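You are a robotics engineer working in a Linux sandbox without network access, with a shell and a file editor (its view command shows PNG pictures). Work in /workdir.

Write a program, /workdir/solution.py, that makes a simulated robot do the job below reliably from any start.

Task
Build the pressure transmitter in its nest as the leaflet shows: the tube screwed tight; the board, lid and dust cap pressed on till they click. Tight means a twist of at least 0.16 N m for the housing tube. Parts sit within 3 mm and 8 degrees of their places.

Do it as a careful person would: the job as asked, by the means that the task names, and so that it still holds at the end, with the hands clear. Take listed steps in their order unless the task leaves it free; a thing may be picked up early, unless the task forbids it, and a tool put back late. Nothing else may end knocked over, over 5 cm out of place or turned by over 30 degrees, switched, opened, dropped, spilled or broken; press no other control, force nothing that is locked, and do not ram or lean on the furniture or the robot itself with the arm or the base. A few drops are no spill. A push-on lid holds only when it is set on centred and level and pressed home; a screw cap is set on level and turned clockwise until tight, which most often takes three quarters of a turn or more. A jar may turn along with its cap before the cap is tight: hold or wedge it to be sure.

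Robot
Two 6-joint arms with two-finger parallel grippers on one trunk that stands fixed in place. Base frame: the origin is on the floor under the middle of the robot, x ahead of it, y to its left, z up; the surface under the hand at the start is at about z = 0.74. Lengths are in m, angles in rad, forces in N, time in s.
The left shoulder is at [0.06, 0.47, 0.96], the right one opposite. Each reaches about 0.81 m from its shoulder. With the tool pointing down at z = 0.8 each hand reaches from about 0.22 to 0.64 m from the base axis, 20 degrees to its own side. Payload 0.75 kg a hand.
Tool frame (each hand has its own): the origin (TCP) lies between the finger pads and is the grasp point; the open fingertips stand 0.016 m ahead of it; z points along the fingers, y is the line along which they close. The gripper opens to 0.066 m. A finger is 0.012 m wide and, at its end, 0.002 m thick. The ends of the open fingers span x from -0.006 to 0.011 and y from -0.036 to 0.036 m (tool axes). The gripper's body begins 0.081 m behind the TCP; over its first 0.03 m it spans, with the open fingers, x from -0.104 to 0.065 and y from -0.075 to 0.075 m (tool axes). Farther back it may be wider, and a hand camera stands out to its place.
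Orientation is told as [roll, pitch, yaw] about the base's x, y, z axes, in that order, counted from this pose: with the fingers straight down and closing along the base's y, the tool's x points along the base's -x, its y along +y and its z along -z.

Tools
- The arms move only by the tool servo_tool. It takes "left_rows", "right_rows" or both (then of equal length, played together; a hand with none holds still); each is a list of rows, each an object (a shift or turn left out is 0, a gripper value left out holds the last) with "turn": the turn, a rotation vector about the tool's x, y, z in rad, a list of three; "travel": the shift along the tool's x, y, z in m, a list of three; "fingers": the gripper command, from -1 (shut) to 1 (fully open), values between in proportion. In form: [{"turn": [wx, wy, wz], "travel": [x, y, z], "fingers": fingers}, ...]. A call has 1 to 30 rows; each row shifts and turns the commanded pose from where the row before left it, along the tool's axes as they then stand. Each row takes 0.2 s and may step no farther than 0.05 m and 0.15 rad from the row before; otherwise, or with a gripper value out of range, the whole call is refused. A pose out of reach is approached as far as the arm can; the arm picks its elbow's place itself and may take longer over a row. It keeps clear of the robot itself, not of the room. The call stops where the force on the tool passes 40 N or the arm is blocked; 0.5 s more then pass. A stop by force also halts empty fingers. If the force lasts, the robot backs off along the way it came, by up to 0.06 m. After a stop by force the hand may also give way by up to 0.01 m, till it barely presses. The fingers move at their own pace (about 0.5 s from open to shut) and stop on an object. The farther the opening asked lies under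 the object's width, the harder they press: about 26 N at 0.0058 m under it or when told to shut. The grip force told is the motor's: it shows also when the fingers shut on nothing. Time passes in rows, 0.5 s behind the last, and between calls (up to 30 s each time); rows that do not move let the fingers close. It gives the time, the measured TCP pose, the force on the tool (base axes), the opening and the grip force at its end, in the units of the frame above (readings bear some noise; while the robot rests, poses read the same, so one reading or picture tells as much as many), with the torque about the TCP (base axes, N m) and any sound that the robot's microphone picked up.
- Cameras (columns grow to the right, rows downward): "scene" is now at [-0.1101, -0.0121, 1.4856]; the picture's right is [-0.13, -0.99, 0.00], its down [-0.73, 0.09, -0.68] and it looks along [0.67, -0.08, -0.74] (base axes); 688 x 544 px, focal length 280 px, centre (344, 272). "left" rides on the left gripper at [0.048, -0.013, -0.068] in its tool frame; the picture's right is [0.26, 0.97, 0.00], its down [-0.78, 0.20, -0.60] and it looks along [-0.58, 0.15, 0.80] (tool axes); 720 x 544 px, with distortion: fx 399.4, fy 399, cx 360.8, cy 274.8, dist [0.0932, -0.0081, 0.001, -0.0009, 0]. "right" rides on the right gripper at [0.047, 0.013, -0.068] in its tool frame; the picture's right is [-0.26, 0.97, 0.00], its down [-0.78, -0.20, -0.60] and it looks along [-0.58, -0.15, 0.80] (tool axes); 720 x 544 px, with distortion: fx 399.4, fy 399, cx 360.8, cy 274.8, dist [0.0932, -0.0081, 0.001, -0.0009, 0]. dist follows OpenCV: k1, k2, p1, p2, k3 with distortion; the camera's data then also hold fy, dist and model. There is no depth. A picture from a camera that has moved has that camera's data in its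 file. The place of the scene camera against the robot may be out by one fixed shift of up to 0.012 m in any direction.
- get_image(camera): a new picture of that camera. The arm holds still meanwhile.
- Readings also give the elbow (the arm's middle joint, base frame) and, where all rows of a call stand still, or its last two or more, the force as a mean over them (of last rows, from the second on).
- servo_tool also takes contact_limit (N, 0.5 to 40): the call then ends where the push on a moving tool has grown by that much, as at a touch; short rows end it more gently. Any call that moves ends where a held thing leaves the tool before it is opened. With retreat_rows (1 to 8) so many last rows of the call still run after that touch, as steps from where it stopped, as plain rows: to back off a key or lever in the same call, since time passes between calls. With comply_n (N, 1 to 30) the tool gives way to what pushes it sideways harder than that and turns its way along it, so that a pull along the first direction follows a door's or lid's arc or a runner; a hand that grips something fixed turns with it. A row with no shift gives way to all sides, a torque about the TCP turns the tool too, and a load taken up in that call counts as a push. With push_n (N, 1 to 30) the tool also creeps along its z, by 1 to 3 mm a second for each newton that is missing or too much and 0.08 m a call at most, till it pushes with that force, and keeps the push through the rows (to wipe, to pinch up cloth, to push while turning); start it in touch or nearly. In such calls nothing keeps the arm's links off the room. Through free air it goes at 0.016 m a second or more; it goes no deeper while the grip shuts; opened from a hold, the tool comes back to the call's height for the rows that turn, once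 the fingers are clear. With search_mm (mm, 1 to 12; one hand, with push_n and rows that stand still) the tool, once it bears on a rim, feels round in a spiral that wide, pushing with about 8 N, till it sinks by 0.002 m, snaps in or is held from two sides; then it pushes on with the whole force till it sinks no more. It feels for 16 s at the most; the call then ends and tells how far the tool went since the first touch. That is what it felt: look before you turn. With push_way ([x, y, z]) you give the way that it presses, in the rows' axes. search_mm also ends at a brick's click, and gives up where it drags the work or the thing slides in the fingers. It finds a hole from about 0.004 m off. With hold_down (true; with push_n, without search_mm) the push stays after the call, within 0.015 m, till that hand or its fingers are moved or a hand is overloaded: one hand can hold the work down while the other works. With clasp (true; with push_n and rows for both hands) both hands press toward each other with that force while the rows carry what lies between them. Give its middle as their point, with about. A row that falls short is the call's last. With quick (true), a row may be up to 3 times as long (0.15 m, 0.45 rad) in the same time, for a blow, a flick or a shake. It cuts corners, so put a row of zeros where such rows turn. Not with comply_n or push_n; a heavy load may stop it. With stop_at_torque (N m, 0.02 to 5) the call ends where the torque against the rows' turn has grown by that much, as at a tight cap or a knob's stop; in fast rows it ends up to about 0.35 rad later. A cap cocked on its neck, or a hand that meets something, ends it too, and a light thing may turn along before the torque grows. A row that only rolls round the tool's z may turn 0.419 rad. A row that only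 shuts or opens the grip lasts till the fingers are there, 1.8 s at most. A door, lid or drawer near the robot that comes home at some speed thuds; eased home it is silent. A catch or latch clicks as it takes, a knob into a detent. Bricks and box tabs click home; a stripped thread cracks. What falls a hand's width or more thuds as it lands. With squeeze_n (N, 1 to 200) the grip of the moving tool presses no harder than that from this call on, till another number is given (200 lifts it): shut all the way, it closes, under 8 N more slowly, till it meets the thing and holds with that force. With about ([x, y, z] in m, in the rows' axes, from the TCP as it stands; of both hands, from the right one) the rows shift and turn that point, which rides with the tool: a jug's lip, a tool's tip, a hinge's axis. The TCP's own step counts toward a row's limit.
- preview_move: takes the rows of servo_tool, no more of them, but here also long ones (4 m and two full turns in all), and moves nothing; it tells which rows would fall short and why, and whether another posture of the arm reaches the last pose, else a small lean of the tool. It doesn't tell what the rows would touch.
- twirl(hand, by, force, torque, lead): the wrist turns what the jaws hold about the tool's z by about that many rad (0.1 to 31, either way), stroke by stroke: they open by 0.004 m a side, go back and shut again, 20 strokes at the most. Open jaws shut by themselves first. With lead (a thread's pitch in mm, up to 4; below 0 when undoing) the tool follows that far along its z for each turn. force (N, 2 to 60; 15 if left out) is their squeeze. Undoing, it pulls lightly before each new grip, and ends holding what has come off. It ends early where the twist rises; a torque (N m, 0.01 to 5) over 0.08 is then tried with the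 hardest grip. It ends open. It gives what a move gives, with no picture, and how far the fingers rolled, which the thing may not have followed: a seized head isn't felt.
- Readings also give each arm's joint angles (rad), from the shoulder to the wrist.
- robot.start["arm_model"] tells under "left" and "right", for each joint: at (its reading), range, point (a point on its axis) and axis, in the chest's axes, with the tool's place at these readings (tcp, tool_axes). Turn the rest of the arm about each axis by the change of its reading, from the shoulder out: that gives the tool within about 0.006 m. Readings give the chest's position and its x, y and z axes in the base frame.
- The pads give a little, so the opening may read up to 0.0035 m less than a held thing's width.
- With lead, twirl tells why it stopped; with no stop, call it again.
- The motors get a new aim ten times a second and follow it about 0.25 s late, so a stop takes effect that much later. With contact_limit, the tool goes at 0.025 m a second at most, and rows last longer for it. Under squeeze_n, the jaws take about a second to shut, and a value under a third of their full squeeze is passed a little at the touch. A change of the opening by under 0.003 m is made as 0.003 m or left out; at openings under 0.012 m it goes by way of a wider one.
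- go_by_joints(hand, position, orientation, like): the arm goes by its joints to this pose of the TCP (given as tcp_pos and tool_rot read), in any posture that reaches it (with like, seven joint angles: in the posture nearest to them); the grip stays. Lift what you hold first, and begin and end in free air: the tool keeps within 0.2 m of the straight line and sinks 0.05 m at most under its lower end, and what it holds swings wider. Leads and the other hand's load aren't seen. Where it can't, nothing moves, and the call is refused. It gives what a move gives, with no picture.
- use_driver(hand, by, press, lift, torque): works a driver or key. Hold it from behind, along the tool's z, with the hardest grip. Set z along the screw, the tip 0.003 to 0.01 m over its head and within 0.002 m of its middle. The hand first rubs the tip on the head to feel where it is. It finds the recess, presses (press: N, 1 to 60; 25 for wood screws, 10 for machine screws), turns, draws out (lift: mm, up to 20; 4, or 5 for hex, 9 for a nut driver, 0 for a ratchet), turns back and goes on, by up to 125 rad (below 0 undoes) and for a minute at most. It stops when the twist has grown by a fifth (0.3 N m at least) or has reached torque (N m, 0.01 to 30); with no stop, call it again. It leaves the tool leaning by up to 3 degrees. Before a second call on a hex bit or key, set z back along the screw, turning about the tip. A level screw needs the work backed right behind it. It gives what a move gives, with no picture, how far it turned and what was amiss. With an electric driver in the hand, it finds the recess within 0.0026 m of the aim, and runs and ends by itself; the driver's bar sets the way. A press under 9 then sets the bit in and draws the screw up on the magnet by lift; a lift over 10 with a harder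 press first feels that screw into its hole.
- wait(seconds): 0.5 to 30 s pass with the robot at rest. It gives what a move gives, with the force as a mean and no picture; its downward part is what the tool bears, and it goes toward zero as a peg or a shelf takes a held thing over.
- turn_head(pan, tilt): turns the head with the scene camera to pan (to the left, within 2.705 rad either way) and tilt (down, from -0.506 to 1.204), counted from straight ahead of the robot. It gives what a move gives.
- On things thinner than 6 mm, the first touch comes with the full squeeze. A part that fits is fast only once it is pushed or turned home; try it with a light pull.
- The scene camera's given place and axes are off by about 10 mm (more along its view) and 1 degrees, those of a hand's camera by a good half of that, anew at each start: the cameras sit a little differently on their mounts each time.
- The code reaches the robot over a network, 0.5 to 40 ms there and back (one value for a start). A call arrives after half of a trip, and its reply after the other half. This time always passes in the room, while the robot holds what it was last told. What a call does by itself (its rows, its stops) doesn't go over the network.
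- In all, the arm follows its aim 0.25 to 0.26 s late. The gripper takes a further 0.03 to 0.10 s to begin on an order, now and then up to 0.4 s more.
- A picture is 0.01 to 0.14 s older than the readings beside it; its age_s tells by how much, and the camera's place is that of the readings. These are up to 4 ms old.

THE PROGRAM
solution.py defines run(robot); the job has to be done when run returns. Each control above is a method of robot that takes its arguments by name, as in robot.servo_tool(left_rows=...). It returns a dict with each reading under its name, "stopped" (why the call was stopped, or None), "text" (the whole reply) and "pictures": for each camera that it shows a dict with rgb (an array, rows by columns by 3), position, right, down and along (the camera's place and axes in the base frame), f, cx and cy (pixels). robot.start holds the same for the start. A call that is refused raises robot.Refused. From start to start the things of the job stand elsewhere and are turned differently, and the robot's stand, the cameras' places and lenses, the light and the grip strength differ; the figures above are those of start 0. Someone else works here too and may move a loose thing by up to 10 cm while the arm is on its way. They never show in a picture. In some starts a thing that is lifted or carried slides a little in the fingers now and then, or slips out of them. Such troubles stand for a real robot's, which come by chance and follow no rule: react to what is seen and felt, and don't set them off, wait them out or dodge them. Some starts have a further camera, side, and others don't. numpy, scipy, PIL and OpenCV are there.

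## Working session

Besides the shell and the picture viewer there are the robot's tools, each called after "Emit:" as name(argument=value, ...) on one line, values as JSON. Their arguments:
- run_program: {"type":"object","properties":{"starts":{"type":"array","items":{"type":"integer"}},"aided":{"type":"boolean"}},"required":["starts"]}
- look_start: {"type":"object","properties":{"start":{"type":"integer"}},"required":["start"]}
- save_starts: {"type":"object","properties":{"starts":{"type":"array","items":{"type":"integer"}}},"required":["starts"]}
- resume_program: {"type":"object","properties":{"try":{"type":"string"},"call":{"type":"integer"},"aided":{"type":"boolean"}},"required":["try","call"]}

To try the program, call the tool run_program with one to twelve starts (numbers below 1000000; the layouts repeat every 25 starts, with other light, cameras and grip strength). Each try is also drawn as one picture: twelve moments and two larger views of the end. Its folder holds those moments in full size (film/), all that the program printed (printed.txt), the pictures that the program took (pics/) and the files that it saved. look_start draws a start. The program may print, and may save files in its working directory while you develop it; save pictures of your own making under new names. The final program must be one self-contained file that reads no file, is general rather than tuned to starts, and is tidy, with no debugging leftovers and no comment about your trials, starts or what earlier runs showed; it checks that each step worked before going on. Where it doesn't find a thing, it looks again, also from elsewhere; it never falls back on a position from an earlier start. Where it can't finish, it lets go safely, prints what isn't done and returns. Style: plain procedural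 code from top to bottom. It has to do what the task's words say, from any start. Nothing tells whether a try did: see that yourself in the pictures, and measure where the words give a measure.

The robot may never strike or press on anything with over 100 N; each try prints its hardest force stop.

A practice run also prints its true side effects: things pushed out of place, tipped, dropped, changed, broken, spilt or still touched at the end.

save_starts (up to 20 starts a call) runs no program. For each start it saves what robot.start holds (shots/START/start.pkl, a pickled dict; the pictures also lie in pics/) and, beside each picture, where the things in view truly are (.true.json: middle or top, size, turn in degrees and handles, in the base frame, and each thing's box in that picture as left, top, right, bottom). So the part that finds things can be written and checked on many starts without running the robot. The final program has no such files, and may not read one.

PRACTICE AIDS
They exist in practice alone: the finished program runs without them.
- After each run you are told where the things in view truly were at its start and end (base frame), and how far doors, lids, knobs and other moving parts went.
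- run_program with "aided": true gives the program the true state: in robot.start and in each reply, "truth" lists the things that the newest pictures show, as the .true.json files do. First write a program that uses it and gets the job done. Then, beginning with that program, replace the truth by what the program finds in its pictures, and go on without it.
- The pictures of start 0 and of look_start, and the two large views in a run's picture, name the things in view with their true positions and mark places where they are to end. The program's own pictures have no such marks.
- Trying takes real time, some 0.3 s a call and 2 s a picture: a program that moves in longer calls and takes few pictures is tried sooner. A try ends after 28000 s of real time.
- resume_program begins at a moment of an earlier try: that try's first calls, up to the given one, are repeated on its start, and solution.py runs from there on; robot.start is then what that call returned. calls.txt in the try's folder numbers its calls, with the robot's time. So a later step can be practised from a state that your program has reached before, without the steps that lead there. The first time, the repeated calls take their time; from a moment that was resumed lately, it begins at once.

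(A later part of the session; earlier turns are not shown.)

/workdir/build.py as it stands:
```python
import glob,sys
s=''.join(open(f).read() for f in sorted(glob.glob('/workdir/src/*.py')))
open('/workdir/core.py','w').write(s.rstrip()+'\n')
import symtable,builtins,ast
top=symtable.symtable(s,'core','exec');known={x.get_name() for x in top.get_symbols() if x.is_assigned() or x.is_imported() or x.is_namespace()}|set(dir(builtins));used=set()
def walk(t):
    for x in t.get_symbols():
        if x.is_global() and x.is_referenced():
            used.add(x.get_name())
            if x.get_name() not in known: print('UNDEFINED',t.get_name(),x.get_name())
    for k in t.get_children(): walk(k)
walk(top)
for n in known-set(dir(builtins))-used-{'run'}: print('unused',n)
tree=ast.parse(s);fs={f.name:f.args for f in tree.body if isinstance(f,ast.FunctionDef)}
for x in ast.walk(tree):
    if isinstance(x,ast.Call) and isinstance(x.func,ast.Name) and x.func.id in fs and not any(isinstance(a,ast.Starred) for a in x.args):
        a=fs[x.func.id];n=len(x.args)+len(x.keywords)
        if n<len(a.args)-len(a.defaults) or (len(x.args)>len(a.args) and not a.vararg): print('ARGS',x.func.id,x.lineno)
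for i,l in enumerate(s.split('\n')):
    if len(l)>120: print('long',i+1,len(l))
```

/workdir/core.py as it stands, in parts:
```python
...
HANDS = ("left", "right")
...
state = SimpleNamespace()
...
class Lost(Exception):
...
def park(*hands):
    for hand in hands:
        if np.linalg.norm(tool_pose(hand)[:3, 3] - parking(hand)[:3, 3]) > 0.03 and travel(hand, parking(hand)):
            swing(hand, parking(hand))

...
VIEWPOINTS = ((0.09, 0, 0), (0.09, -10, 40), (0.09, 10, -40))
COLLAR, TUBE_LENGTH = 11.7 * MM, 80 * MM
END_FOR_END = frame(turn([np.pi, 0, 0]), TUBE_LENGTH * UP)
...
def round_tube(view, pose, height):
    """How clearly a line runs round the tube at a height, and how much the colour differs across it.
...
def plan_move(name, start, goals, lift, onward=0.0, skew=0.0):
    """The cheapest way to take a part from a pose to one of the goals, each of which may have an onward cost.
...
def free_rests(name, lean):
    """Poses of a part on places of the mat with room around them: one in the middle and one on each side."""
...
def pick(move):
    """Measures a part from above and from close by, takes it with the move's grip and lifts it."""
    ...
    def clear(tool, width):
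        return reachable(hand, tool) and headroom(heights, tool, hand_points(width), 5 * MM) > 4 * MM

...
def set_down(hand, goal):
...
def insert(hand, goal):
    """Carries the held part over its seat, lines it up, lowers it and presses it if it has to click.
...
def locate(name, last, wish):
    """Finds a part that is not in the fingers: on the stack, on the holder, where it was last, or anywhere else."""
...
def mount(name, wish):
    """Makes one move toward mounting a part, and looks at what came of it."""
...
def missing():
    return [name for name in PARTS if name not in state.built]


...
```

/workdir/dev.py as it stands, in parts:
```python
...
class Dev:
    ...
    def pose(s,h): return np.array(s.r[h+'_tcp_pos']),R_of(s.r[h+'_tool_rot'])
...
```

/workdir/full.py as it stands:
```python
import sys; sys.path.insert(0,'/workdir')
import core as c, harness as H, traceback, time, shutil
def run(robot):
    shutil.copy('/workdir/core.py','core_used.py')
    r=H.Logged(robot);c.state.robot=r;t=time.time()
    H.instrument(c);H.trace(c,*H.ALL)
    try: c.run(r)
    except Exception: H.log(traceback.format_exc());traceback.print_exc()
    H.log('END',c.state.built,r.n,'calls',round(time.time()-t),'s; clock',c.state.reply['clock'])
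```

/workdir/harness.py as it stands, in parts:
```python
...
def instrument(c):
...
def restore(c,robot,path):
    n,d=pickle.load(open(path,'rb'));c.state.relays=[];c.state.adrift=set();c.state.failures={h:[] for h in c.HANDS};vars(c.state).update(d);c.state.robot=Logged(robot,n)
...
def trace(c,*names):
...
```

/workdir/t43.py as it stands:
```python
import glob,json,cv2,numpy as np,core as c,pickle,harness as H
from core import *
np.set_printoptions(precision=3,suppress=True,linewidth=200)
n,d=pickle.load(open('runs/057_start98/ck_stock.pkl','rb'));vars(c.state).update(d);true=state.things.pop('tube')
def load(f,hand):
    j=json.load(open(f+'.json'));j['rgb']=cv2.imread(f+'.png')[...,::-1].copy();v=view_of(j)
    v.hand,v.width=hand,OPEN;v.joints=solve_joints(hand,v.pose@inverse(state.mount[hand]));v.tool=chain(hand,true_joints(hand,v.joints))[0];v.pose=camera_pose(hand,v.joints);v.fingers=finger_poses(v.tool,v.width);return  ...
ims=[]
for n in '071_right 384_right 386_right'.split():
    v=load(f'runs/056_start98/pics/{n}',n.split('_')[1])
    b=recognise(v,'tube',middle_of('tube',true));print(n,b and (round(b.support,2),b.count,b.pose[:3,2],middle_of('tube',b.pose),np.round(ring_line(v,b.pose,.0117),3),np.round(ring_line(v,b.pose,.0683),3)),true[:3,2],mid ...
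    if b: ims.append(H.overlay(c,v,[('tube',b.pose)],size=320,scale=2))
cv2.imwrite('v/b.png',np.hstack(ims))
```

```bash
cd /workdir && sed -i 's/,np.round(ring_line(v,b.pose,.0117),3),np.round(ring_line(v,b.pose,.0683),3)//' t43.py && python3 t43.py; cat src/70_plan.py; grep checkpoint runs/057_start98/log.txt
```

```text
071_right (np.float64(0.89), 287, array([-0.875,  0.485, -0.004]), array([ 0.355, -0.077,  0.759])) [-0.872  0.489 -0.015] [ 0.355 -0.077  0.759]
384_right (np.float64(0.77), 270, array([-0.871,  0.492, -0.022]), array([ 0.355, -0.077,  0.759])) [-0.872  0.489 -0.015] [ 0.355 -0.077  0.759]
386_right (np.float64(0.7), 298, array([-0.871,  0.492, -0.019]), array([ 0.355, -0.078,  0.759])) [-0.872  0.489 -0.015] [ 0.355 -0.077  0.759]

# ---------------------------------------------------------------- choosing grips

def part(base, rise, entry, near, height, width, stop=0.0, squeeze=200, weight=0.0, clicks=False):
    return SimpleNamespace(base=base, rise=rise * MM, entry=entry * MM, near=near * MM, height=height * MM,
                           width=width * MM, stop=stop * MM, squeeze=squeeze, weight=weight, clicks=clicks)


# In the leaflet's order. Each part sits on its base, its foot this much higher (rise), and is clear of the stack when
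# lifted by its entry. It is gripped at a height, across a width, and lowered to so far above its seat (stop); the stack
# guides it once it is near that.
PARTS = {
    "port": part("nest", rise=10.5, entry=25, near=5, height=28, width=41, weight=2.5),
    "gasket": part("port", rise=44.1, entry=10, near=2.5, height=2.2, width=22, stop=2, squeeze=3),
    "cell": part("port", rise=48.8, entry=4, near=2, height=5, width=26),
    "carrier": part("cell", rise=7, entry=7, near=3, height=4.5, width=32),
    "board": part("carrier", rise=11, entry=14, near=4.5, height=25, width=1.6, clicks=True),
    "tube": part("port", rise=34.2, entry=71, near=2.5, height=46, width=40, stop=4.5, weight=2.0),
    "lid": part("tube", rise=73.1, entry=7, near=4, height=10.5, width=40, clicks=True),
    "cap": part("lid", rise=17, entry=12, near=4.5, height=6, width=17.5, squeeze=15, clicks=True),
}
GAP = 11 * MM
GRIP = np.dtype([("tool", float, (4, 4)), ("width", float), ("cost", float)])


def seat_of(name):
    """Where a part belongs: upright on the axis of its base, and turned like the nest (the board like its carrier).

    The carrier is set a little anticlockwise, since tightening the tube turns the stack by its play in the nest.
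    """
    base = state.things[PARTS[name].base]
    yaw = yaw_of(state.things["nest"]) + 2 * DEG * (name == "carrier")
    if name == "board":
        yaw += wrap(yaw_of(base) - yaw, np.pi)
    return shift(*apply(base, [0, 0, PARTS[name].rise])) @ spin(yaw)


def seats_of(name):
    """The seat with each turn about its axis that the part may have."""
    step = 360 if name == "board" else PERIOD.get(name, 15)
    return np.array([seat_of(name) @ spin(angle * DEG) for angle in range(0, 360, step)])


def lower_corner(slant):
    """The point of the fingertips that is lowest at a slant, which is given in degrees."""
    return PINCH + MM * np.array([np.clip(slant / 4, -5, 5), 0, 1.6])


def pinches(name, lying, azimuth, slant):
    """The ways to pinch a part from a direction: a point of the tool, its place on the part, the width and a cost.

    The fingers should reach well round a part that lies, and stay above the foot of one that stands. The flat gasket
    is taken with the lower corner of the fingertips. The carrier can also be taken by its posts.
    """
    height, width, cost = PARTS[name].height, PARTS[name].width, 0
    if name == "gasket":
        return [(lower_corner(slant), -1.3 * MM * UP, width, 0), (lower_corner(slant), 0 * UP, width, 3)]
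    if name == "port" and azimuth % 60 == 0:
        width, cost = 47.4 * MM, 0.7
    ways = []
    for depth, more in ((0.3 * width, 0), (0.15 * width, 3)) if lying else ((0, 0),):
        tips = 5 * MM * abs(np.sin(slant * DEG)) + (1.8 * MM + depth) * np.cos(slant * DEG)
        ways.append((PINCH - depth * UP, max(height, tips + 0.8 * MM) * UP, width, cost + more))
    if name == "carrier" and azimuth % 180 == 90:
        ways.append((PINCH, 18 * MM * UP, 29.4 * MM, 3))
    if name == "carrier" and azimuth % 180 == 0:
        ways += [(PINCH, MM * np.array([x, 0, 18]), 7.9 * MM, 5) for x in (-12.1, 12.1)]
    return ways


@functools.cache
def grips_of(name, lying):
    """The grips in which the fingers can hold a part, with the tool's pose in the part's frame."""
    grips, step = [], {"board": 180, "port": 30}.get(name, 15)
    for azimuth, slant in itertools.product(range(0, 360, step), range(-180, 180, 6)):
        for point, place, width, cost in pinches(name, lying, azimuth, slant):
            tool = slanted(azimuth * DEG, slant * DEG, place) @ shift(*-point)
            if apply(inverse(tool), SHAPES[name].corners)[:, 2].min() > -0.058:
                grips.append((tool, width, cost))
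    return np.array(grips, GRIP)


def strain(hand, poses):
    """How awkward tool poses are for an arm: more near postures that failed, and without bounds out of reach."""
    joints = solve_joints(hand, poses) - state.errors[hand][:6]
    spare = np.minimum(joints - LOWEST, HIGHEST - joints)
    slant = np.arccos(np.clip(-poses[..., 2, 2], -1, 1))
    cost = ((slant / 0.5) ** 2 + (joints[..., 3] / 0.9) ** 2 + (joints[..., 5] / 1.5) ** 2
            + (np.maximum(1.2 - joints[..., 2], 0) / 0.35) ** 2 + (np.maximum(0.75 - joints[..., 2], 0) / 0.06) ** 2
            + (np.maximum(0.3 - spare, 0) ** 2).sum(-1) * 20
            + sum(3 * np.exp(-((joints - failed) ** 2).sum(-1) / 0.3 ** 2) for failed in state.failures[hand]))
    return np.where((spare > 0.04).all(-1) & (slant < 70 * DEG), cost, np.inf)


def off_plate(tools, margin):
    """Whether the open fingers stay in front of the robot's plate."""
    return (tools[..., 0, :3] @ finger_points(OPEN).T).min(-1) + tools[..., 0, 3] > PLATE_FRONT + margin


def grip_costs(hand, name, poses, grips, lift=0.03):
    """What each grip costs on a part in each pose: the arm's strain, there and higher up, and any lack of room."""
    tools = poses[:, None] @ grips["tool"]
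    cost = np.where((np.abs(tools[..., 2, 1]) < 0.55) & (tools[..., 2, 2] < 0), (tools[..., 2, 1] / 0.2) ** 2, np.inf)
    able = np.isfinite(cost)
    if able.any():
        cost[able] += (strain(hand, tools[able]) + strain(hand, shift(z=lift) @ tools[able])) / 2
    widths = np.broadcast_to(grips["width"], cost.shape)
    heights, least = height_map((name, *state.built)), (-0.7 if name == "gasket" else 0.3) * MM
    for width in np.unique(widths[np.isfinite(cost)]):
        able = np.isfinite(cost) & (widths == width)
        fingers = finger_points(width, width + GAP)
        near, far = (headroom(heights, tools[able], fingers, margin) for margin in (2 * MM, 6 * MM))
        body = headroom(height_map((name,)), tools[able], BODY_POINTS, 8 * MM)
        cramped = headroom(state.furniture, tools[able], BODY_POINTS, 24 * MM) < 15 * MM
        free = (near > least) & (body > 5 * MM) & off_plate(tools[able], 10 * MM)
        cost[able] += np.where(free, 0, np.inf) + 1.5 * (far < least - MM) + 5 * cramped
    return cost


def skewed(name, pose, skew):
    return about(middle_of(name, pose), spin(skew)) @ pose


def plan_move(name, start, goals, lift, onward=0.0, skew=0.0):
    """The cheapest way to take a part from a pose to one of the goals, each of which may have an onward cost.

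    With a skew, the fingers come down askew and turn the part by that much as they shut.
    """
    start = skewed(name, start, skew)
    grips, best = grips_of(name, leaning(start)), SimpleNamespace(cost=np.inf)
    for hand in HANDS:
        costs = grips["cost"] + grip_costs(hand, name, start[None], grips)[0]
        able = np.isfinite(costs)
        if able.any():
            costs = costs[able] + 1.3 * grip_costs(hand, name, goals, grips[able], lift) + np.reshape(onward, (-1, 1))
            goal, grip = np.unravel_index(costs.argmin(), costs.shape)
            if costs[goal, grip] < best.cost:
                best = SimpleNamespace(cost=costs[goal, grip], name=name, hand=hand, grip=grips[able][grip],
                                       start=start, goal=goals[goal], skew=skew, relay=False)
    return best


def free_rests(name, lean):
    """Poses of a part on places of the mat with room around them: one in the middle and one on each side."""
    places = np.array(list(itertools.product(np.arange(0.28, 0.5, 0.01), np.arange(-0.4, 0.4, 0.01), [BENCH])))
    room = height_at(room_around(name), places) - SHAPES[name].radius
    best = [(np.minimum(room, 0.05) - 0.15 * np.linalg.norm(places - (0.38, y, BENCH), axis=1)).argmax()
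            for y in (0, 0.2, -0.2)]
    return np.array([resting(name, lean, yaw * DEG, place) for place in places[best] for yaw in range(0, 360, 30)])


@contextlib.contextmanager
def foreseen(name):
    """For a while, takes the parts before this one to stand in the nest already."""
    things, built = state.things, state.built
    state.things, state.built = dict(things), list(PARTS)[:list(PARTS).index(name)]
    for earlier in state.built[len(built):]:
        state.things[earlier] = seat_of(earlier)
    yield
    state.things, state.built = things, built


def plan_seating(name, start):
    return plan_move(name, start, seats_of(name), PARTS[name].entry + 0.014)


def plan_relay(name):
    """The best move of a part to a free place on the mat, counting what it will cost to seat it from there.

    A part that has fallen over may have to be laid another way round before it can be stood up, or be let go while
    it still leans a little.
    """
    start, rests = state.things[name], free_rests(name, RESTS[name][0])
    with foreseen(name):
        onward = [min(plan_seating(name, rest).cost, 40) for rest in rests]
    move = plan_move(name, start, rests, 0.03, onward)
    for lean in [30] * (name == "carrier") + RESTS[name][1:]:
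        if move.cost > 40 and lean < lean_of(start) / DEG + 10:
            more = free_rests(name, lean)
            onward += [5 + plan_move(name, rest, rests, 0.03, onward).cost for rest in more]
            rests = np.r_[rests, more]
            move = plan_move(name, start, rests, 0.03, onward)
    for skew in (-20, 20):
        if np.isinf(move.cost) and leaning(start):
            move = plan_move(name, start, rests, 0.03, onward, skew * DEG)
    move.relay = True
    return move


def hemmed_in(name):
    """Whether the stack will have grown in the way of nearly every grip on a part when its turn comes."""
    def count():
        grips = grips_of(name, leaning(state.things[name]))
        return sum((grip_costs(hand, name, state.things[name][None], grips) < 20).sum() for hand in HANDS)

    now = count()
    with foreseen(name):
        return count() < min(8, now / 2)


def plan(name):
    """The next move toward seating a part; its cost is without bounds if there is no grip.

    It goes to its seat or, where that is awkward, to a better place on the mat. Later parts that the stack would hem
    in, and any that leave no room for the fingers, are set aside first.
    """
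    later = [other for other in list(PARTS)[list(PARTS).index(name) + 1:]
             if other in LOOSE and state.relays.count(other) < 2]
    for other in later:
        if hemmed_in(other) and np.isfinite((move := plan_relay(other)).cost):
            return move
    move = plan_seating(name, state.things[name])
    if move.cost > 12 and name != "board" and (relay := plan_relay(name)).cost + 3 < move.cost:
        move = relay
    for other in sorted(later, key=lambda other: np.linalg.norm(middle_of(other) - middle_of(name))):
        if np.isinf(move.cost) and np.linalg.norm(middle_of(other) - middle_of(name)) < 0.12:
            move = plan_relay(other)
    return move
== checkpoint stock after call 62
== checkpoint port after call 130
== checkpoint gasket after call 181
== checkpoint cell after call 230
== checkpoint carrier after call 287
== checkpoint board after call 337
== checkpoint tube after call 549
== checkpoint lid after call 608
== checkpoint cap after call 704
```

```bash
cd /workdir && cat > expt.py <<'E'
import sys; sys.path.insert(0,'/workdir')
import core as c, harness as H, numpy as np, pickle, traceback
from core import *
MODE='@MODE@'
def run(robot):
    H.restore(c,robot,'/workdir/runs/057_start98/ck_board.pkl');state.reply=robot.start;H.instrument(c);H.trace(c,*H.ALL,'scan')
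    ud=c.upside_down
    def shown(views,pose):
        H.log('upside',[[round(float(round_tube(v,e,COLLAR).line),3) for v in views] for e in (pose,pose@END_FOR_END)]);return ud(views,pose)
    c.upside_down=shown
    try:
        if MODE=='flip': state.things['tube']=state.things['tube']@END_FOR_END
        else:
            m=plan_move('tube',state.things['tube'],free_rests('tube',int(MODE)),0.03);H.log('cost',m.cost)
            c.pick(m);c.set_down(m.hand,m.goal);park(*HANDS);H.tv(c,state.robot,['tube']);state.relays.clear()
            c.locate('tube',m.start,VIEWPOINTS[0])
        for wish in VIEWPOINTS*3:
            if missing() and missing()[0]=='tube': c.mount(missing()[0],wish)
    except Exception: H.log(traceback.format_exc())
    H.log('END',state.built)
E
sed 's/@MODE@/flip/' expt.py > solution.py
```

```text
(no output)
```

Emit:
resume_program(try="057_start98", call=337, aided=true)

```text
start 98: the program ran to its end; ended at 816 s after 200 calls; force stops 0; side effects: none; picture: runs/061_start98/film.png
truly, at the start (base frame, m): pressure port middle [0.427, 0.084, 0.766], turned -110.0 degrees; sealing gasket middle [0.428, 0.221, 0.772], turned -76.0 degrees; measuring cell middle [0.481, -0.117, 0.747], turned -12.0 degrees; board carrier middle [0.553, 0.345, 0.752], turned -37.0 degrees; circuit board middle [0.436, 0.187, 0.781], turned -76.0 degrees; housing tube middle [0.356, -0.079, 0.761], turned 151.0 degrees; connector lid middle [0.384, 0.011, 0.754], turned -158.0 degrees; dust cap middle [0.355, -0.177, 0.748], turned -141.0 degrees; parts holder middle [0.425, 0.23, 0.757], turned -76.0 degrees; transmitter leaflet middle [0.699, -0.107, 0.873], turned -92.0 degrees
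truly, at the end (base frame, m): pressure port middle [0.45, 0.0, 0.777], turned -151.0 degrees; housing tube middle [0.45, 0.0, 0.825], turned 179.0 degrees; connector lid middle [0.338, 0.055, 0.755], turned -158.0 degrees; dust cap middle [0.355, -0.177, 0.748], turned -141.0 degrees; parts holder middle [0.426, 0.23, 0.757], turned -76.0 degrees; transmitter leaflet middle [0.699, -0.107, 0.873], turned -92.0 degrees
```

```bash
cd /workdir && grep -v " inch \| bear \|set_fingers\| settle " runs/061_start98/log.txt | cut -c1-200; sed 's/@MODE@/0/' expt.py > solution.py
```

```text
342 plan   tube cost 9.47 right relay False q [0.66 0.97 1.19 0.67 1.36 0.89] [ 0.69  0.78  1.36  1.08  0.71 -1.64] w40 skew 0.00
345 resight   tube True [357.95 -72.08 760.01] lean 90 TRUE [356 -79 761] yaw 151.0 tilt 91
347 resight   tube False [357.95 -72.08 760.01] lean 90 TRUE [356 -79 761] yaw 151.0 tilt 91
347 pick right RAISED Lost() w65.6
349 empty right  
351 examine   tube True [354.47 -77.57 759.54] lean 91 TRUE [356 -79 761] yaw 151.0 tilt 91
351 fasten  False tube
354 plan   tube cost 10.53 left relay False q [-1.21  0.91  1.27  0.78  0.58 -1.28] [-1.13  0.86  1.29  1.18  0.91  1.27] w40 skew 0.00
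358 resight   tube True [355.18 -77.09 759.11] lean 91 TRUE [356 -79 761] yaw 151.0 tilt 91
360 resight   tube True [354.4  -76.71 759.38] lean 91 TRUE [356 -79 761] yaw 151.0 tilt 91
377 pick left  
379 watch left True 
upside [[0.007, 0.368], [0.007, 0.007]]
381 gauge left True rel [ 0.4  0.5 81.4  2.4 -1.1  0. ] intool [2.72 0.62 5.37] axis [ 804.    3. -595.] sup 0.75
upside [[0.007, 0.327], [0.007, 0.007]]
389 gauge left True rel [-0.2 -0.1 73.5  2.3  3.5  0. ] intool [2.38 0.64 5.35] axis [ 805.    3. -594.] sup 0.74
389 line_up left True 
427 lower left  38 calls left 0.1
430 insert left  
435 inspect  True tube rel [-0.1 -0.   4.4 -2.5  1.4  0. ] sup 0.87 TRUE [450   0 830] yaw -180.0 tilt 0
527 play left False stopped in row 3 (left hand): the torque grew by the amount asked; the commanded pose is now the measured one
528 is_tight left True 
531 screw_tube  True 
537 inspect  True tube rel [ 0.1 -0.1  0.1 -1.9  0.4 -0. ] sup 0.89 TRUE [450   0 825] yaw 179.0 tilt 0
537 fasten  True tube
537 note_built   tube
== checkpoint tube after call 537
END ['port', 'gasket', 'cell', 'carrier', 'board', 'tube']
```

Emit:
resume_program(try="057_start98", call=337, aided=true)

```text
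start 98: the program ran to its end; ended at 849 s after 238 calls; force stops 0; side effects: none; picture: runs/062_start98/film.png
truly, at the start (base frame, m): pressure port middle [0.427, 0.084, 0.766], turned -110.0 degrees; sealing gasket middle [0.428, 0.221, 0.772], turned -76.0 degrees; measuring cell middle [0.481, -0.117, 0.747], turned -12.0 degrees; board carrier middle [0.553, 0.345, 0.752], turned -37.0 degrees; circuit board middle [0.436, 0.187, 0.781], turned -76.0 degrees; housing tube middle [0.356, -0.079, 0.761], turned 151.0 degrees; connector lid middle [0.384, 0.011, 0.754], turned -158.0 degrees; dust cap middle [0.355, -0.177, 0.748], turned -141.0 degrees; parts holder middle [0.425, 0.23, 0.757], turned -76.0 degrees; transmitter leaflet middle [0.699, -0.107, 0.873], turned -92.0 degrees
truly, at the end (base frame, m): pressure port middle [0.45, 0.0, 0.777], turned -152.0 degrees; housing tube middle [0.45, 0.0, 0.825], turned -105.0 degrees; connector lid middle [0.338, 0.055, 0.755], turned -158.0 degrees; dust cap middle [0.355, -0.177, 0.748], turned -141.0 degrees; parts holder middle [0.426, 0.23, 0.757], turned -76.0 degrees; transmitter leaflet middle [0.699, -0.107, 0.873], turned -92.0 degrees
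```

```bash
cd /workdir && grep -v " inch \| bear \|set_fingers\| settle " runs/062_start98/log.txt | cut -c1-200; sed 's/@MODE@/180/' expt.py > solution.py
```

```text
cost 8.300144641306627
342 resight   tube True [355.36 -77.55 759.03] lean 91 TRUE [356 -79 761] yaw 151.0 tilt 91
344 resight   tube True [355.09 -77.4  759.24] lean 91 TRUE [356 -79 761] yaw 151.0 tilt 91
360 pick left  
369 lower left  7 calls left 0.0
372 set_down left  
TRUTH housing tube [0.313, 0.165, 0.78] -90.0 0 [0.74, 0.82]
377 examine   tube False TRUE [313 165 780] yaw -90.0 tilt 0
383 examine   tube True [310.5  168.32 778.87] lean 0 TRUE [313 165 780] yaw -90.0 tilt 0
383 find   tube True [310.5  168.32 778.87] lean 0 TRUE [313 165 780] yaw -90.0 tilt 0
386 plan   tube cost 1.92 left relay False q [-0.89  0.3   2.19  0.1   0.34 -0.19] [-0.89  0.81  1.06  0.04  0.96 -0.12] w40 skew 0.00
389 resight   tube True [311.54 167.6  778.76] lean 1 TRUE [313 165 780] yaw -90.0 tilt 0
391 resight   tube True [311.47 167.3  778.26] lean 1 TRUE [313 165 780] yaw -90.0 tilt 0
411 pick left  
413 watch left True 
upside [[0.145, 0.299], [0.017, 0.016]]
415 gauge left True rel [ 0.4  0.5 83.6  8.4  7.2  0. ] intool [ 4.   -0.1  17.41] axis [-318.    2. -948.] sup 0.73
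upside [[0.143, 0.295], [0.019, 0.017]]
426 gauge left True rel [ 0.2 -0.9 74.4 -3.6 -1.5  0. ] intool [ 3.91 -0.05 16.61] axis [-316.    2. -949.] sup 0.73
upside [[0.132, 0.304], [0.019, 0.015]]
430 gauge left True rel [-0.6 -0.  74.7 -1.1  0.2  0. ] intool [ 4.14 -0.19 16.46] axis [-315.    2. -949.] sup 0.74
430 line_up left True 
459 lower left  29 calls left 0.0
462 insert left  
467 inspect  True tube rel [ 0.4 -0.2  4.4 -0.5  0.8  0. ] sup 0.89 TRUE [450   0 830] yaw -89.0 tilt 0
564 play left False stopped in row 6 (left hand): the torque grew by the amount asked; the commanded pose is now the measured one
566 is_tight left True 
569 screw_tube  True 
575 inspect  True tube rel [ 0.1 -0.1  0.1 -0.7  2.5 -0. ] sup 0.89 TRUE [450   0 825] yaw -105.0 tilt 0
575 fasten  True tube
575 note_built   tube
== checkpoint tube after call 575
END ['port', 'gasket', 'cell', 'carrier', 'board', 'tube']
```

Emit:
resume_program(try="057_start98", call=337, aided=true)

```text
start 98: the program ran to its end; ended at 895 s after 255 calls; force stops 0; side effects: none; picture: runs/063_start98/film.png
truly, at the start (base frame, m): pressure port middle [0.427, 0.084, 0.766], turned -110.0 degrees; sealing gasket middle [0.428, 0.221, 0.772], turned -76.0 degrees; measuring cell middle [0.481, -0.117, 0.747], turned -12.0 degrees; board carrier middle [0.553, 0.345, 0.752], turned -37.0 degrees; circuit board middle [0.436, 0.187, 0.781], turned -76.0 degrees; housing tube middle [0.356, -0.079, 0.761], turned 151.0 degrees; connector lid middle [0.384, 0.011, 0.754], turned -158.0 degrees; dust cap middle [0.355, -0.177, 0.748], turned -141.0 degrees; parts holder middle [0.425, 0.23, 0.757], turned -76.0 degrees; transmitter leaflet middle [0.699, -0.107,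 0.873], turned -92.0 degrees
truly, at the end (base frame, m): pressure port middle [0.45, 0.0, 0.777], turned -152.0 degrees; housing tube middle [0.45, 0.0, 0.825], turned -98.0 degrees; connector lid middle [0.338, 0.055, 0.755], turned -158.0 degrees; dust cap middle [0.355, -0.177, 0.748], turned -141.0 degrees; parts holder middle [0.426, 0.23, 0.757], turned -76.0 degrees; transmitter leaflet middle [0.699, -0.107, 0.873], turned -92.0 degrees
```

```bash
cd /workdir && grep -v " inch \| bear \|set_fingers\| settle " runs/063_start98/log.txt | cut -c1-200; cp core.py solution.py
```

```text
cost 9.340485442323358
342 resight   tube True [358.27 -72.15 760.73] lean 91 TRUE [356 -79 761] yaw 151.0 tilt 91
344 resight   tube True [357.82 -72.14 759.24] lean 91 TRUE [356 -79 761] yaw 151.0 tilt 91
356 pick right  
367 lower right  9 calls left 0.7
370 set_down right  
TRUTH housing tube [0.312, 0.169, 0.78] -79.0 180 [0.74, 0.82]
377 examine   tube False TRUE [312 169 780] yaw -79.0 tilt 180
382 examine   tube False TRUE [312 169 780] yaw -79.0 tilt 180
384 examine   tube True [309.64 172.4  778.69] lean 179 TRUE [312 169 780] yaw -79.0 tilt 180
384 find   tube True [309.64 172.4  778.69] lean 179 TRUE [312 169 780] yaw -79.0 tilt 180
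387 plan   tube cost 21.20 left relay True q [-0.61  0.95  1.28 -0.49  1.73  2.67] [-1.13  0.7   1.67  0.53  1.21  0.65] w40 skew 0.00
390 resight   tube True [310.6  172.29 778.26] lean 180 TRUE [312 169 780] yaw -79.0 tilt 180
392 resight   tube True [309.59 172.2  778.15] lean 180 TRUE [312 169 780] yaw -79.0 tilt 180
404 pick left  
417 lower left  11 calls left 1.2
420 set_down left  
423 examine   tube True [311.5  168.96 759.07] lean 91 TRUE [313 166 761] yaw -30.0 tilt 91
423 fasten  False tube
426 plan   tube cost 11.26 left relay False q [-0.54  0.58  2.02 -0.98  0.8  -0.79] [-1.12  0.85  1.28  1.17  0.91 -1.85] w40 skew 0.00
429 resight   tube True [311.6  169.06 759.02] lean 90 TRUE [313 166 761] yaw -30.0 tilt 91
431 resight   tube True [311.18 168.75 758.17] lean 91 TRUE [313 166 761] yaw -30.0 tilt 91
443 pick left  
445 watch left True 
upside [[0.354, 0.354], [0.047, 0.016]]
447 gauge left True rel [-2.3  0.8 81.5  7.1  5.9  0. ] intool [ 2.52 -0.06  4.69] axis [-812.    4. -584.] sup 0.83
upside [[0.347, 0.304], [0.043, 0.013]]
451 gauge left True rel [ 0.5 -0.2 75.1  0.5 -4.5  0. ] intool [ 2.58 -0.12  4.79] axis [-811.    4. -585.] sup 0.82
451 line_up left True 
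486 lower left  35 calls left -0.0
489 insert left  
494 inspect  True tube rel [ 0.3 -0.3  4.3 -0.4  0.7  0. ] sup 0.89 TRUE [450   0 830] yaw -101.0 tilt 0
581 play left False stopped in row 17 (left hand): the torque grew by the amount asked; the commanded pose is now the measured one
583 is_tight left True 
586 screw_tube  True 
592 inspect  True tube rel [ 0.1 -0.   0.1 -0.2  0.5 -0. ] sup 0.89 TRUE [450   0 825] yaw -98.0 tilt 0
592 fasten  True tube
592 note_built   tube
== checkpoint tube after call 592
END ['port', 'gasket', 'cell', 'carrier', 'board', 'tube']
```

```bash
cd /workdir && python3 build.py && cmp core.py solution.py; ls runs | tail -4; cat summ.py; cp full.py solution.py
```

```text
060_start98
061_start98
062_start98
063_start98
import sys,glob,re
for d in sorted(sum([glob.glob(f'/workdir/runs/{a}') for a in sys.argv[1:]],[]),key=lambda x:(x.split('_')[0],int(x.split('start')[-1]))):
    try: L=open(d+'/log.txt').read().split('\n')
    except FileNotFoundError: continue
    print('##',d.split('/')[-1]);seen=set()
    for l in L:
        w=l.split()
        if len(w)<2 or w[1]=='inch': continue
        odd=('RAISED' in l and w[1] not in('play','travel','glide','inch','settle','bear','line_up','lower')) or (' False' in l.replace('relay False','') and 'torque grew' not in l) or 'relay True' in l or w[1] in('press_with_tips','find') or w[0]=='END' or 'Error' in l
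        if w[1]=='lower' and 'left' in w[3:] and float(w[-1])>2.5: odd=True
        if w[1]=='plan' and w[2]!='RAISED' and float(w[4])>12: odd=True
        if w[1]=='examine' and 'TRUE' in l and ' True [' in l:
            a=[[float(x) for x in m.split()] for m in re.findall(r'\[([^\]]*)\]',l)]
            if max(abs(x-y) for x,y in zip(*a))>15: odd=True
        m=re.search(r'lean [\d.]+/\S+ dyaw (\S+)',l)
        if m and abs(float(m[1]))>5: odd=True
        if odd: print('  ',l[:170])
```

Emit:
run_program(starts=[103,104,105,106,107,108,109,110,111,112,113,114])

```text
start 103: the program ran to its end; ended at 43 s after 28 calls; force stops 0; side effects: none; picture: runs/064_start103/film.png
truly, at the start (base frame, m): pressure port middle [0.434, 0.228, 0.766], turned 107.0 degrees; sealing gasket middle [0.327, 0.066, 0.772], turned -106.0 degrees; measuring cell middle [0.476, -0.009, 0.747], turned 17.0 degrees; board carrier middle [0.577, 0.052, 0.752], turned -95.0 degrees; circuit board middle [0.318, 0.032, 0.781], turned -106.0 degrees; housing tube middle [0.547, -0.25, 0.761], turned 15.0 degrees; connector lid middle [0.384, -0.267, 0.754], turned -139.0 degrees; dust cap middle [0.446, -0.287, 0.748], turned -92.0 degrees; parts holder middle [0.33, 0.076, 0.757], turned -106.0 degrees
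truly, at the end (base frame, m): pressure port middle [0.434, 0.228, 0.766], turned 107.0 degrees; sealing gasket middle [0.327, 0.066, 0.772], turned -106.0 degrees; measuring cell middle [0.476, -0.009, 0.747], turned 17.0 degrees; board carrier middle [0.577, 0.052, 0.752], turned -95.0 degrees; circuit board middle [0.318, 0.032, 0.781], turned -106.0 degrees; housing tube middle [0.547, -0.25, 0.761], turned 15.0 degrees; connector lid middle [0.384, -0.267, 0.754], turned -139.0 degrees; dust cap middle [0.446, -0.287, 0.748], turned -92.0 degrees; parts holder middle [0.33, 0.076, 0.757], turned -106.0 degrees
Stopped: the left arm could not be calibrated on the nest.
Not done: port, gasket, cell, carrier, board, tube, lid, cap.

start 104: the program ran to its end; ended at 1366 s after 994 calls; force stops 0; side effects: none; picture: runs/064_start104/film.png
truly, at the start (base frame, m): pressure port middle [0.465, 0.31, 0.766], turned 5.0 degrees; sealing gasket middle [0.556, 0.259, 0.772], turned -84.0 degrees; measuring cell middle [0.65, 0.239, 0.747], turned 136.0 degrees; board carrier middle [0.558, 0.391, 0.752], turned -36.0 degrees; circuit board middle [0.559, 0.224, 0.781], turned -84.0 degrees; housing tube middle [0.474, 0.115, 0.761], turned -97.0 degrees; connector lid middle [0.375, -0.188, 0.754], turned 160.0 degrees; dust cap middle [0.607, -0.261, 0.748], turned -76.0 degrees; parts holder middle [0.555, 0.269, 0.757], turned -84.0 degrees
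truly, at the end (base frame, m): pressure port middle [0.55, 0.05, 0.777], turned 150.0 degrees; housing tube middle [0.55, 0.05, 0.825], turned 99.0 degrees; connector lid middle [0.55, 0.05, 0.873], turned -93.0 degrees; dust cap middle [0.55, 0.05, 0.883], turned 1.0 degrees; parts holder middle [0.556, 0.269, 0.757], turned -84.0 degrees
The transmitter is built.

start 105: the program ran to its end; ended at 1048 s after 722 calls; force stops 0; side effects: none; picture: runs/064_start105/film.png
truly, at the start (base frame, m): pressure port middle [0.561, 0.115, 0.766], turned 52.0 degrees; sealing gasket middle [0.362, 0.168, 0.772], turned -100.0 degrees; measuring cell middle [0.506, 0.235, 0.747], turned -155.0 degrees; board carrier middle [0.522, 0.305, 0.752], turned 88.0 degrees; circuit board middle [0.356, 0.133, 0.781], turned -100.0 degrees; housing tube middle [0.43, -0.073, 0.761], turned -108.0 degrees; connector lid middle [0.542, -0.104, 0.754], turned -63.0 degrees; dust cap middle [0.523, -0.249, 0.748], turned -11.0 degrees; parts holder middle [0.364, 0.178, 0.757], turned -100.0 degrees; transmitter leaflet middle [0.757, 0.096, 0.873], turned -96.0 degrees
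truly, at the end (base frame, m): pressure port middle [0.45, 0.05, 0.777], turned -92.0 degrees; housing tube middle [0.45, 0.05, 0.825], turned -165.0 degrees; connector lid middle [0.45, 0.05, 0.873], turned -48.0 degrees; dust cap middle [0.45, 0.05, 0.883], turned 18.0 degrees; parts holder middle [0.364, 0.177, 0.757], turned -99.0 degrees
The transmitter is built.

start 106: the program ran to its end; ended at 1017 s after 685 calls; force stops 0; side effects: none; picture: runs/064_start106/film.png
truly, at the start (base frame, m): pressure port middle [0.465, 0.131, 0.766], turned -159.0 degrees; sealing gasket middle [0.492, 0.24, 0.772], turned -73.0 degrees; measuring cell middle [0.589, 0.248, 0.747], turned 109.0 degrees; board carrier middle [0.558, 0.123, 0.752], turned -140.0 degrees; circuit board middle [0.502, 0.207, 0.781], turned -73.0 degrees; housing tube middle [0.436, -0.182, 0.761], turned -147.0 degrees; connector lid middle [0.55, -0.008, 0.754], turned -133.0 degrees; dust cap middle [0.299, 0.032, 0.748], turned -71.0 degrees; parts holder middle [0.489, 0.25, 0.757], turned -73.0 degrees; brass bush middle [0.725, 0.528, 0.755], turned 180.0 degrees; brass bush middle [0.726, 0.57, 0.755], turned 180.0 degrees; brass bush middle [0.725, 0.61, 0.755], turned 180.0 degrees; parts bin middle [0.8, 0.57, 0.8], turned -89.0 degrees
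truly, at the end (base frame, m): pressure port middle [0.45, 0.05, 0.777], turned 148.0 degrees; housing tube middle [0.45, 0.05, 0.825], turned -155.0 degrees; connector lid middle [0.45, 0.05, 0.873], turned -114.0 degrees; dust cap middle [0.45, 0.05, 0.883], turned -58.0 degrees; parts holder middle [0.49, 0.249, 0.757], turned -72.0 degrees
The transmitter is built.

start 107: the program ran to its end; ended at 1133 s after 782 calls; force stops 0; side effects: none; picture: runs/064_start107/film.png
truly, at the start (base frame, m): pressure port middle [0.615, 0.15, 0.766], turned -97.0 degrees; sealing gasket middle [0.428, 0.161, 0.772], turned -119.0 degrees; measuring cell middle [0.416, 0.324, 0.747], turned -4.0 degrees; board carrier middle [0.52, 0.343, 0.752], turned -170.0 degrees; circuit board middle [0.411, 0.13, 0.781], turned -119.0 degrees; housing tube middle [0.601, -0.031, 0.761], turned 73.0 degrees; connector lid middle [0.515, -0.127, 0.754], turned -12.0 degrees; dust cap middle [0.31, -0.178, 0.748], turned 73.0 degrees; parts holder middle [0.433, 0.17, 0.757], turned -119.0 degrees
truly, at the end (base frame, m): pressure port middle [0.5, 0.0, 0.777], turned -152.0 degrees; housing tube middle [0.5, 0.0, 0.825], turned 175.0 degrees; connector lid middle [0.5, 0.0, 0.873], turned 2.0 degrees; dust cap middle [0.5, 0.0, 0.883], turned 119.0 degrees; parts holder middle [0.434, 0.168, 0.757], turned -119.0 degrees
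The transmitter is built.

start 108: the program ran to its end; ended at 1466 s after 987 calls; force stops 0; side effects: none; picture: runs/064_start108/film.png
truly, at the start (base frame, m): pressure port middle [0.251, 0.208, 0.764], turned 75.0 degrees; sealing gasket middle [0.379, 0.185, 0.772], turned -64.0 degrees; measuring cell middle [0.341, 0.02, 0.747], turned 51.0 degrees; board carrier middle [0.338, 0.33, 0.752], turned -67.0 degrees; circuit board middle [0.394, 0.153, 0.781], turned -64.0 degrees; housing tube middle [0.541, -0.104, 0.761], turned -55.0 degrees; connector lid middle [0.534, 0.01, 0.754], turned -133.0 degrees; dust cap middle [0.497, -0.197, 0.748], turned -172.0 degrees; parts holder middle [0.374, 0.194, 0.757], turned -64.0 degrees; transmitter leaflet middle [0.738, 0.064, 0.873], turned -81.0 degrees
truly, at the end (base frame, m): pressure port middle [0.45, 0.0, 0.777], turned 88.0 degrees; housing tube middle [0.45, 0.0, 0.825], turned 174.0 degrees; connector lid middle [0.45, 0.0, 0.873], turned -165.0 degrees; dust cap middle [0.45, 0.0, 0.883], turned -123.0 degrees; parts holder middle [0.375, 0.193, 0.757], turned -64.0 degrees
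The transmitter is built.

start 109: the program ran to its end; ended at 1109 s after 742 calls; force stops 0; side effects: none; picture: runs/064_start109/film.png
truly, at the start (base frame, m): pressure port middle [0.336, 0.283, 0.766], turned -59.0 degrees; sealing gasket middle [0.568, 0.359, 0.772], turned -61.0 degrees; measuring cell middle [0.602, 0.216, 0.747], turned 21.0 degrees; board carrier middle [0.459, 0.285, 0.752], turned 70.0 degrees; circuit board middle [0.584, 0.329, 0.781], turned -61.0 degrees; housing tube middle [0.492, 0.098, 0.761], turned 76.0 degrees; connector lid middle [0.487, -0.058, 0.754], turned 129.0 degrees; dust cap middle [0.449, -0.116, 0.748], turned 134.0 degrees; parts holder middle [0.563, 0.368, 0.757], turned -61.0 degrees
truly, at the end (base frame, m): pressure port middle [0.5, 0.2, 0.777], turned -32.0 degrees; housing tube middle [0.5, 0.2, 0.825], turned 54.0 degrees; connector lid middle [0.5, 0.2, 0.873], turned 144.0 degrees; dust cap middle [0.5, 0.2, 0.883], turned 179.0 degrees; parts holder middle [0.564, 0.368, 0.757], turned -61.0 degrees
The transmitter is built.

start 110: the program ran to its end; ended at 972 s after 636 calls; force stops 0; side effects: none; picture: runs/064_start110/film.png
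truly, at the start (base frame, m): pressure port middle [0.56, 0.168, 0.766], turned -15.0 degrees; sealing gasket middle [0.471, 0.292, 0.772], turned -66.0 degrees; measuring cell middle [0.376, 0.083, 0.747], turned -26.0 degrees; board carrier middle [0.586, 0.069, 0.752], turned 56.0 degrees; circuit board middle [0.486, 0.26, 0.781], turned -66.0 degrees; housing tube middle [0.587, -0.164, 0.761], turned -130.0 degrees; connector lid middle [0.361, 0.144, 0.754], turned -175.0 degrees; dust cap middle [0.355, -0.178, 0.748], turned -100.0 degrees; parts holder middle [0.467, 0.301, 0.757], turned -66.0 degrees
truly, at the end (base frame, m): pressure port middle [0.5, 0.1, 0.777], turned -32.0 degrees; housing tube middle [0.5, 0.1, 0.825], turned -136.0 degrees; connector lid middle [0.5, 0.1, 0.873], turned -174.0 degrees; dust cap middle [0.5, 0.1, 0.883], turned -100.0 degrees; parts holder middle [0.467, 0.301, 0.757], turned -65.0 degrees
The transmitter is built.

start 111: the program ran to its end; ended at 1023 s after 691 calls; force stops 0; side effects: none; picture: runs/064_start111/film.png
truly, at the start (base frame, m): pressure port middle [0.565, 0.261, 0.766], turned 16.0 degrees; sealing gasket middle [0.351, 0.114, 0.772], turned -72.0 degrees; measuring cell middle [0.442, 0.204, 0.747], turned 30.0 degrees; board carrier middle [0.529, 0.105, 0.752], turned 68.0 degrees; circuit board middle [0.362, 0.081, 0.781], turned -72.0 degrees; housing tube middle [0.368, -0.139, 0.761], turned 114.0 degrees; connector lid middle [0.39, -0.033, 0.754], turned -28.0 degrees; dust cap middle [0.578, -0.101, 0.748], turned 148.0 degrees; parts holder middle [0.348, 0.124, 0.757], turned -72.0 degrees; transmitter leaflet middle [0.733,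 0.125, 0.873], turned -86.0 degrees
truly, at the end (base frame, m): pressure port middle [0.45, 0.05, 0.777], turned 28.0 degrees; housing tube middle [0.45, 0.05, 0.825], turned -160.0 degrees; connector lid middle [0.45, 0.05, 0.873], turned -42.0 degrees; dust cap middle [0.45, 0.05, 0.883], turned 167.0 degrees; parts holder middle [0.349, 0.122, 0.757], turned -72.0 degrees
The transmitter is built.

start 112: the program ran to its end; ended at 1120 s after 767 calls; force stops 0; side effects: none; picture: runs/064_start112/film.png
truly, at the start (base frame, m): pressure port middle [0.417, 0.297, 0.766], turned -45.0 degrees; measuring cell middle [0.483, 0.112, 0.747], turned 26.0 degrees; board carrier middle [0.421, -0.19, 0.752], turned -162.0 degrees; circuit board middle [0.332, 0.101, 0.781], turned -64.0 degrees; housing tube middle [0.666, -0.276, 0.761], turned 104.0 degrees; connector lid middle [0.58, -0.286, 0.754], turned -162.0 degrees; dust cap middle [0.42, -0.354, 0.748], turned 93.0 degrees; parts holder middle [0.312, 0.142, 0.757], turned -64.0 degrees; transmitter leaflet middle [0.707, 0.033, 0.873], turned -107.0 degrees
truly, at the end (base frame, m): pressure port middle [0.45, -0.05, 0.777], turned 148.0 degrees; housing tube middle [0.45, -0.05, 0.825], turned 153.0 degrees; connector lid middle [0.45, -0.05, 0.873], turned -132.0 degrees; dust cap middle [0.45, -0.05, 0.883], turned 163.0 degrees; parts holder middle [0.312, 0.142, 0.757], turned -64.0 degrees
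The transmitter is built.

start 113: the program ran to its end; ended at 1051 s after 741 calls; force stops 0; side effects: none; picture: runs/064_start113/film.png
truly, at the start (base frame, m): pressure port middle [0.463, -0.098, 0.766], turned 123.0 degrees; sealing gasket middle [0.512, 0.23, 0.772], turned -113.0 degrees; measuring cell middle [0.543, 0.109, 0.747], turned -2.0 degrees; board carrier middle [0.422, 0.131, 0.752], turned 180.0 degrees; circuit board middle [0.498, 0.198, 0.781], turned -113.0 degrees; housing tube middle [0.372, -0.063, 0.761], turned 108.0 degrees; connector lid middle [0.588, -0.16, 0.754], turned 118.0 degrees; dust cap middle [0.592, -0.021, 0.748], turned -72.0 degrees; parts holder middle [0.516, 0.24, 0.757], turned -113.0 degrees
truly, at the end (base frame, m): pressure port middle [0.45, 0.0, 0.777], turned 149.0 degrees; housing tube middle [0.45, 0.0, 0.825], turned -174.0 degrees; connector lid middle [0.45, 0.0, 0.873], turned 131.0 degrees; dust cap middle [0.45, 0.0, 0.883], turned -78.0 degrees; parts holder middle [0.516, 0.24, 0.757], turned -113.0 degrees
The transmitter is built.

start 114: the program ran to its end; ended at 1156 s after 774 calls; force stops 0; side effects: none; picture: runs/064_start114/film.png
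truly, at the start (base frame, m): pressure port middle [0.397, 0.067, 0.766], turned -92.0 degrees; sealing gasket middle [0.372, 0.184, 0.772], turned -99.0 degrees; measuring cell middle [0.452, -0.026, 0.747], turned -76.0 degrees; board carrier middle [0.611, -0.027, 0.752], turned 113.0 degrees; circuit board middle [0.367, 0.149, 0.781], turned -99.0 degrees; housing tube middle [0.621, 0.072, 0.761], turned -22.0 degrees; connector lid middle [0.374, -0.143, 0.754], turned -95.0 degrees; dust cap middle [0.506, 0.178, 0.748], turned -68.0 degrees; parts holder middle [0.374, 0.194, 0.757], turned -99.0 degrees
truly, at the end (base frame, m): pressure port middle [0.5, 0.05, 0.777], turned -89.0 degrees; housing tube middle [0.5, 0.05, 0.825], turned 109.0 degrees; connector lid middle [0.5, 0.05, 0.873], turned -77.0 degrees; dust cap middle [0.5, 0.05, 0.883], turned -91.0 degrees; parts holder middle [0.374, 0.193, 0.757], turned -99.0 degrees
The transmitter is built.
```

```bash
cd /workdir && cp core.py solution.py && python3 summ.py '064*' | cut -c1-260
```

```text
## 064_start103
   END [] 28 calls 43 s; clock 42.9
## 064_start104
   373 plan   tube cost 11.77 left relay True q [-0.69  0.94  1.07 -0.08  1.09  1.04] [-0.69  0.55  1.85 -0.05  0.65  0.4 ] w40 skew 0.00
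   410 fasten  False tube
   858 press_with_tips right  
   860 play right False each, approached as far as the arm can: row 1 (row 1: the arm is stretched; short by 0.012 m and 0.087 rad) right joints allow a turn about the tool'
   889 press_with_tips right  
   894 fasten  False cap
   985 press_with_tips left  
   END ['port', 'gasket', 'cell', 'carrier', 'board', 'tube', 'lid', 'cap'] 994 calls 1588 s; clock 1365.6
## 064_start105
   713 press_with_tips right  
   END ['port', 'gasket', 'cell', 'carrier', 'board', 'tube', 'lid', 'cap'] 722 calls 1263 s; clock 1048.2
## 064_start106
   189 resight   cell False [589.01 249.32 745.72] lean 0 
   189 pick left RAISED Lost() w61.6
   193 fasten  False cell
   371 plan   tube cost 11.24 right relay True q [0.65 0.75 1.45 0.01 1.03 0.07] [0.9  0.74 1.46 0.11 0.95 1.35] w40 skew 0.00
   401 fasten  False tube
   615 lower right  9 calls left 2.7
   END ['port', 'gasket', 'cell', 'carrier', 'board', 'tube', 'lid', 'cap'] 685 calls 1212 s; clock 1016.7
## 064_start107
   54 examine   port False [624.   153.   763.85] lean 143 
   59 find   port True [582.42  78.42 765.11] lean 0 
   122 lower left  17 calls left 2.6
   381 plan   tube cost 32.70 right relay True q [0.6  1.12 0.89 0.62 0.48 1.91] [ 0.89  0.89  1.38 -0.59  1.42 -1.05] w40 skew 0.00
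   424 fasten  False tube
   END ['port', 'gasket', 'cell', 'carrier', 'board', 'tube', 'lid', 'cap'] 782 calls 1368 s; clock 1133.0
## 064_start108
   65 plan   lid cost 6.61 left relay True q [-0.82  1.14  0.71  0.15  0.89 -0.37] [-1.12  0.86  1.28  0.05  0.59 -0.11] w40 skew 0.00
   110 plan   port cost 30.62 left relay True q [-0.96  0.47  2.   -0.    0.88  1.04] [-0.18  0.89  1.41 -0.81  1.31  2.33] w47 skew 0.00
   137 lower left  8 calls left 5.4
   143 fasten  False port
   146 plan   port cost 12.78 left relay True q [-0.64  0.71  1.58  0.39  0.92  1.2 ] [-0.98  0.57  1.82 -0.19  0.6   0.73] w47 skew 0.00
   179 fasten  False port
   182 plan   port cost 5.27 right relay True q [ 1.13  0.9   1.22  0.3   0.65 -0.66] [ 0.78  0.95  1.17 -0.16  1.63 -0.23] w47 skew 0.00
   224 lower right  9 calls left 3.1
   230 fasten  False port
   257 insert right RAISED Lost() w0.0
   263 examine   port False 
   268 find   port True [ 484.95 -241.4   759.32] lean 60 
   268 fasten  False port
   273 plan   port cost 6.94 right relay True q [ 0.74  0.87  1.38 -0.66  1.18 -0.94] [ 1.12  0.9   1.18  0.28  0.7  -0.63] w47 skew 0.00
   320 lower right  6 calls left 5.3
   327 fasten  False port
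   641 plan   tube cost 17.06 right relay False q [0.4  1.09 0.92 0.76 1.15 0.96] [ 1.12  0.83  1.31 -1.17  0.92  1.86] w40 skew 0.00
   END ['port', 'gasket', 'cell', 'carrier', 'board', 'tube', 'lid', 'cap'] 987 calls 1601 s; clock 1465.7
## 064_start109
   361 plan   tube cost 11.63 left relay True q [-0.67  1.    0.94 -0.11  1.15  1.18] [-0.97  0.91  1.12 -0.01  1.    0.08] w40 skew 0.00
   389 lower left  11 calls left 4.3
   396 fasten  False tube
   733 press_with_tips left  
   END ['port', 'gasket', 'cell', 'carrier', 'board', 'tube', 'lid', 'cap'] 742 calls 1323 s; clock 1108.5
## 064_start110
   65 plan   carrier cost 4.05 left relay True q [-0.65  1.08  0.85  0.04  0.8  -0.09] [-0.96  0.77  1.48 -0.08  0.47  0.15] w32 skew 0.00
   68 resight   carrier False [586.6   76.06 752.21] lean 0 
   68 pick left RAISED Lost() w65.9
   72 examine   carrier False 
   77 find   carrier True [562.72   4.94 752.11] lean 0 
   END ['port', 'gasket', 'cell', 'carrier', 'board', 'tube', 'lid', 'cap'] 636 calls 1177 s; clock 972.3
## 064_start111
   682 press_with_tips right  
   END ['port', 'gasket', 'cell', 'carrier', 'board', 'tube', 'lid', 'cap'] 691 calls 1256 s; clock 1023.3
## 064_start112
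   373 plan   tube cost 22.02 right relay True q [ 0.25  1.07  0.81  0.24  1.01 -1.7 ] [ 0.84  0.61  1.75 -0.42  0.89  1.1 ] w40 skew 0.00
   417 examine   tube False 
   422 find   tube True [ 381.36 -195.75  759.39] lean 91 
   422 fasten  False tube
   758 press_with_tips right  
   END ['port', 'gasket', 'cell', 'carrier', 'board', 'tube', 'lid', 'cap'] 767 calls 1308 s; clock 1120.0
## 064_start113
   732 press_with_tips right  
   END ['port', 'gasket', 'cell', 'carrier', 'board', 'tube', 'lid', 'cap'] 741 calls 1279 s; clock 1050.6
## 064_start114
   65 plan   tube cost 22.45 left relay True q [-0.66  1.14  0.84  0.43  0.49  2.54] [-0.92  0.6   2.03  0.45  1.16  0.33] w40 skew 0.00
   278 plan   carrier cost 16.32 right relay False q [ 0.67  1.13  0.94  0.    0.24 -0.  ] [ 1.    1.    0.96 -0.87  0.67  1.25] w32 skew 0.00
   432 plan   tube cost 12.31 left relay False q [-0.14  0.39  2.56 -1.46  0.63 -0.33] [-0.51  0.85  1.28 -1.19  0.86  1.81] w40 skew 0.00
   765 press_with_tips left  
   END ['port', 'gasket', 'cell', 'carrier', 'board', 'tube', 'lid', 'cap'] 774 calls 1367 s; clock 1156.2
```

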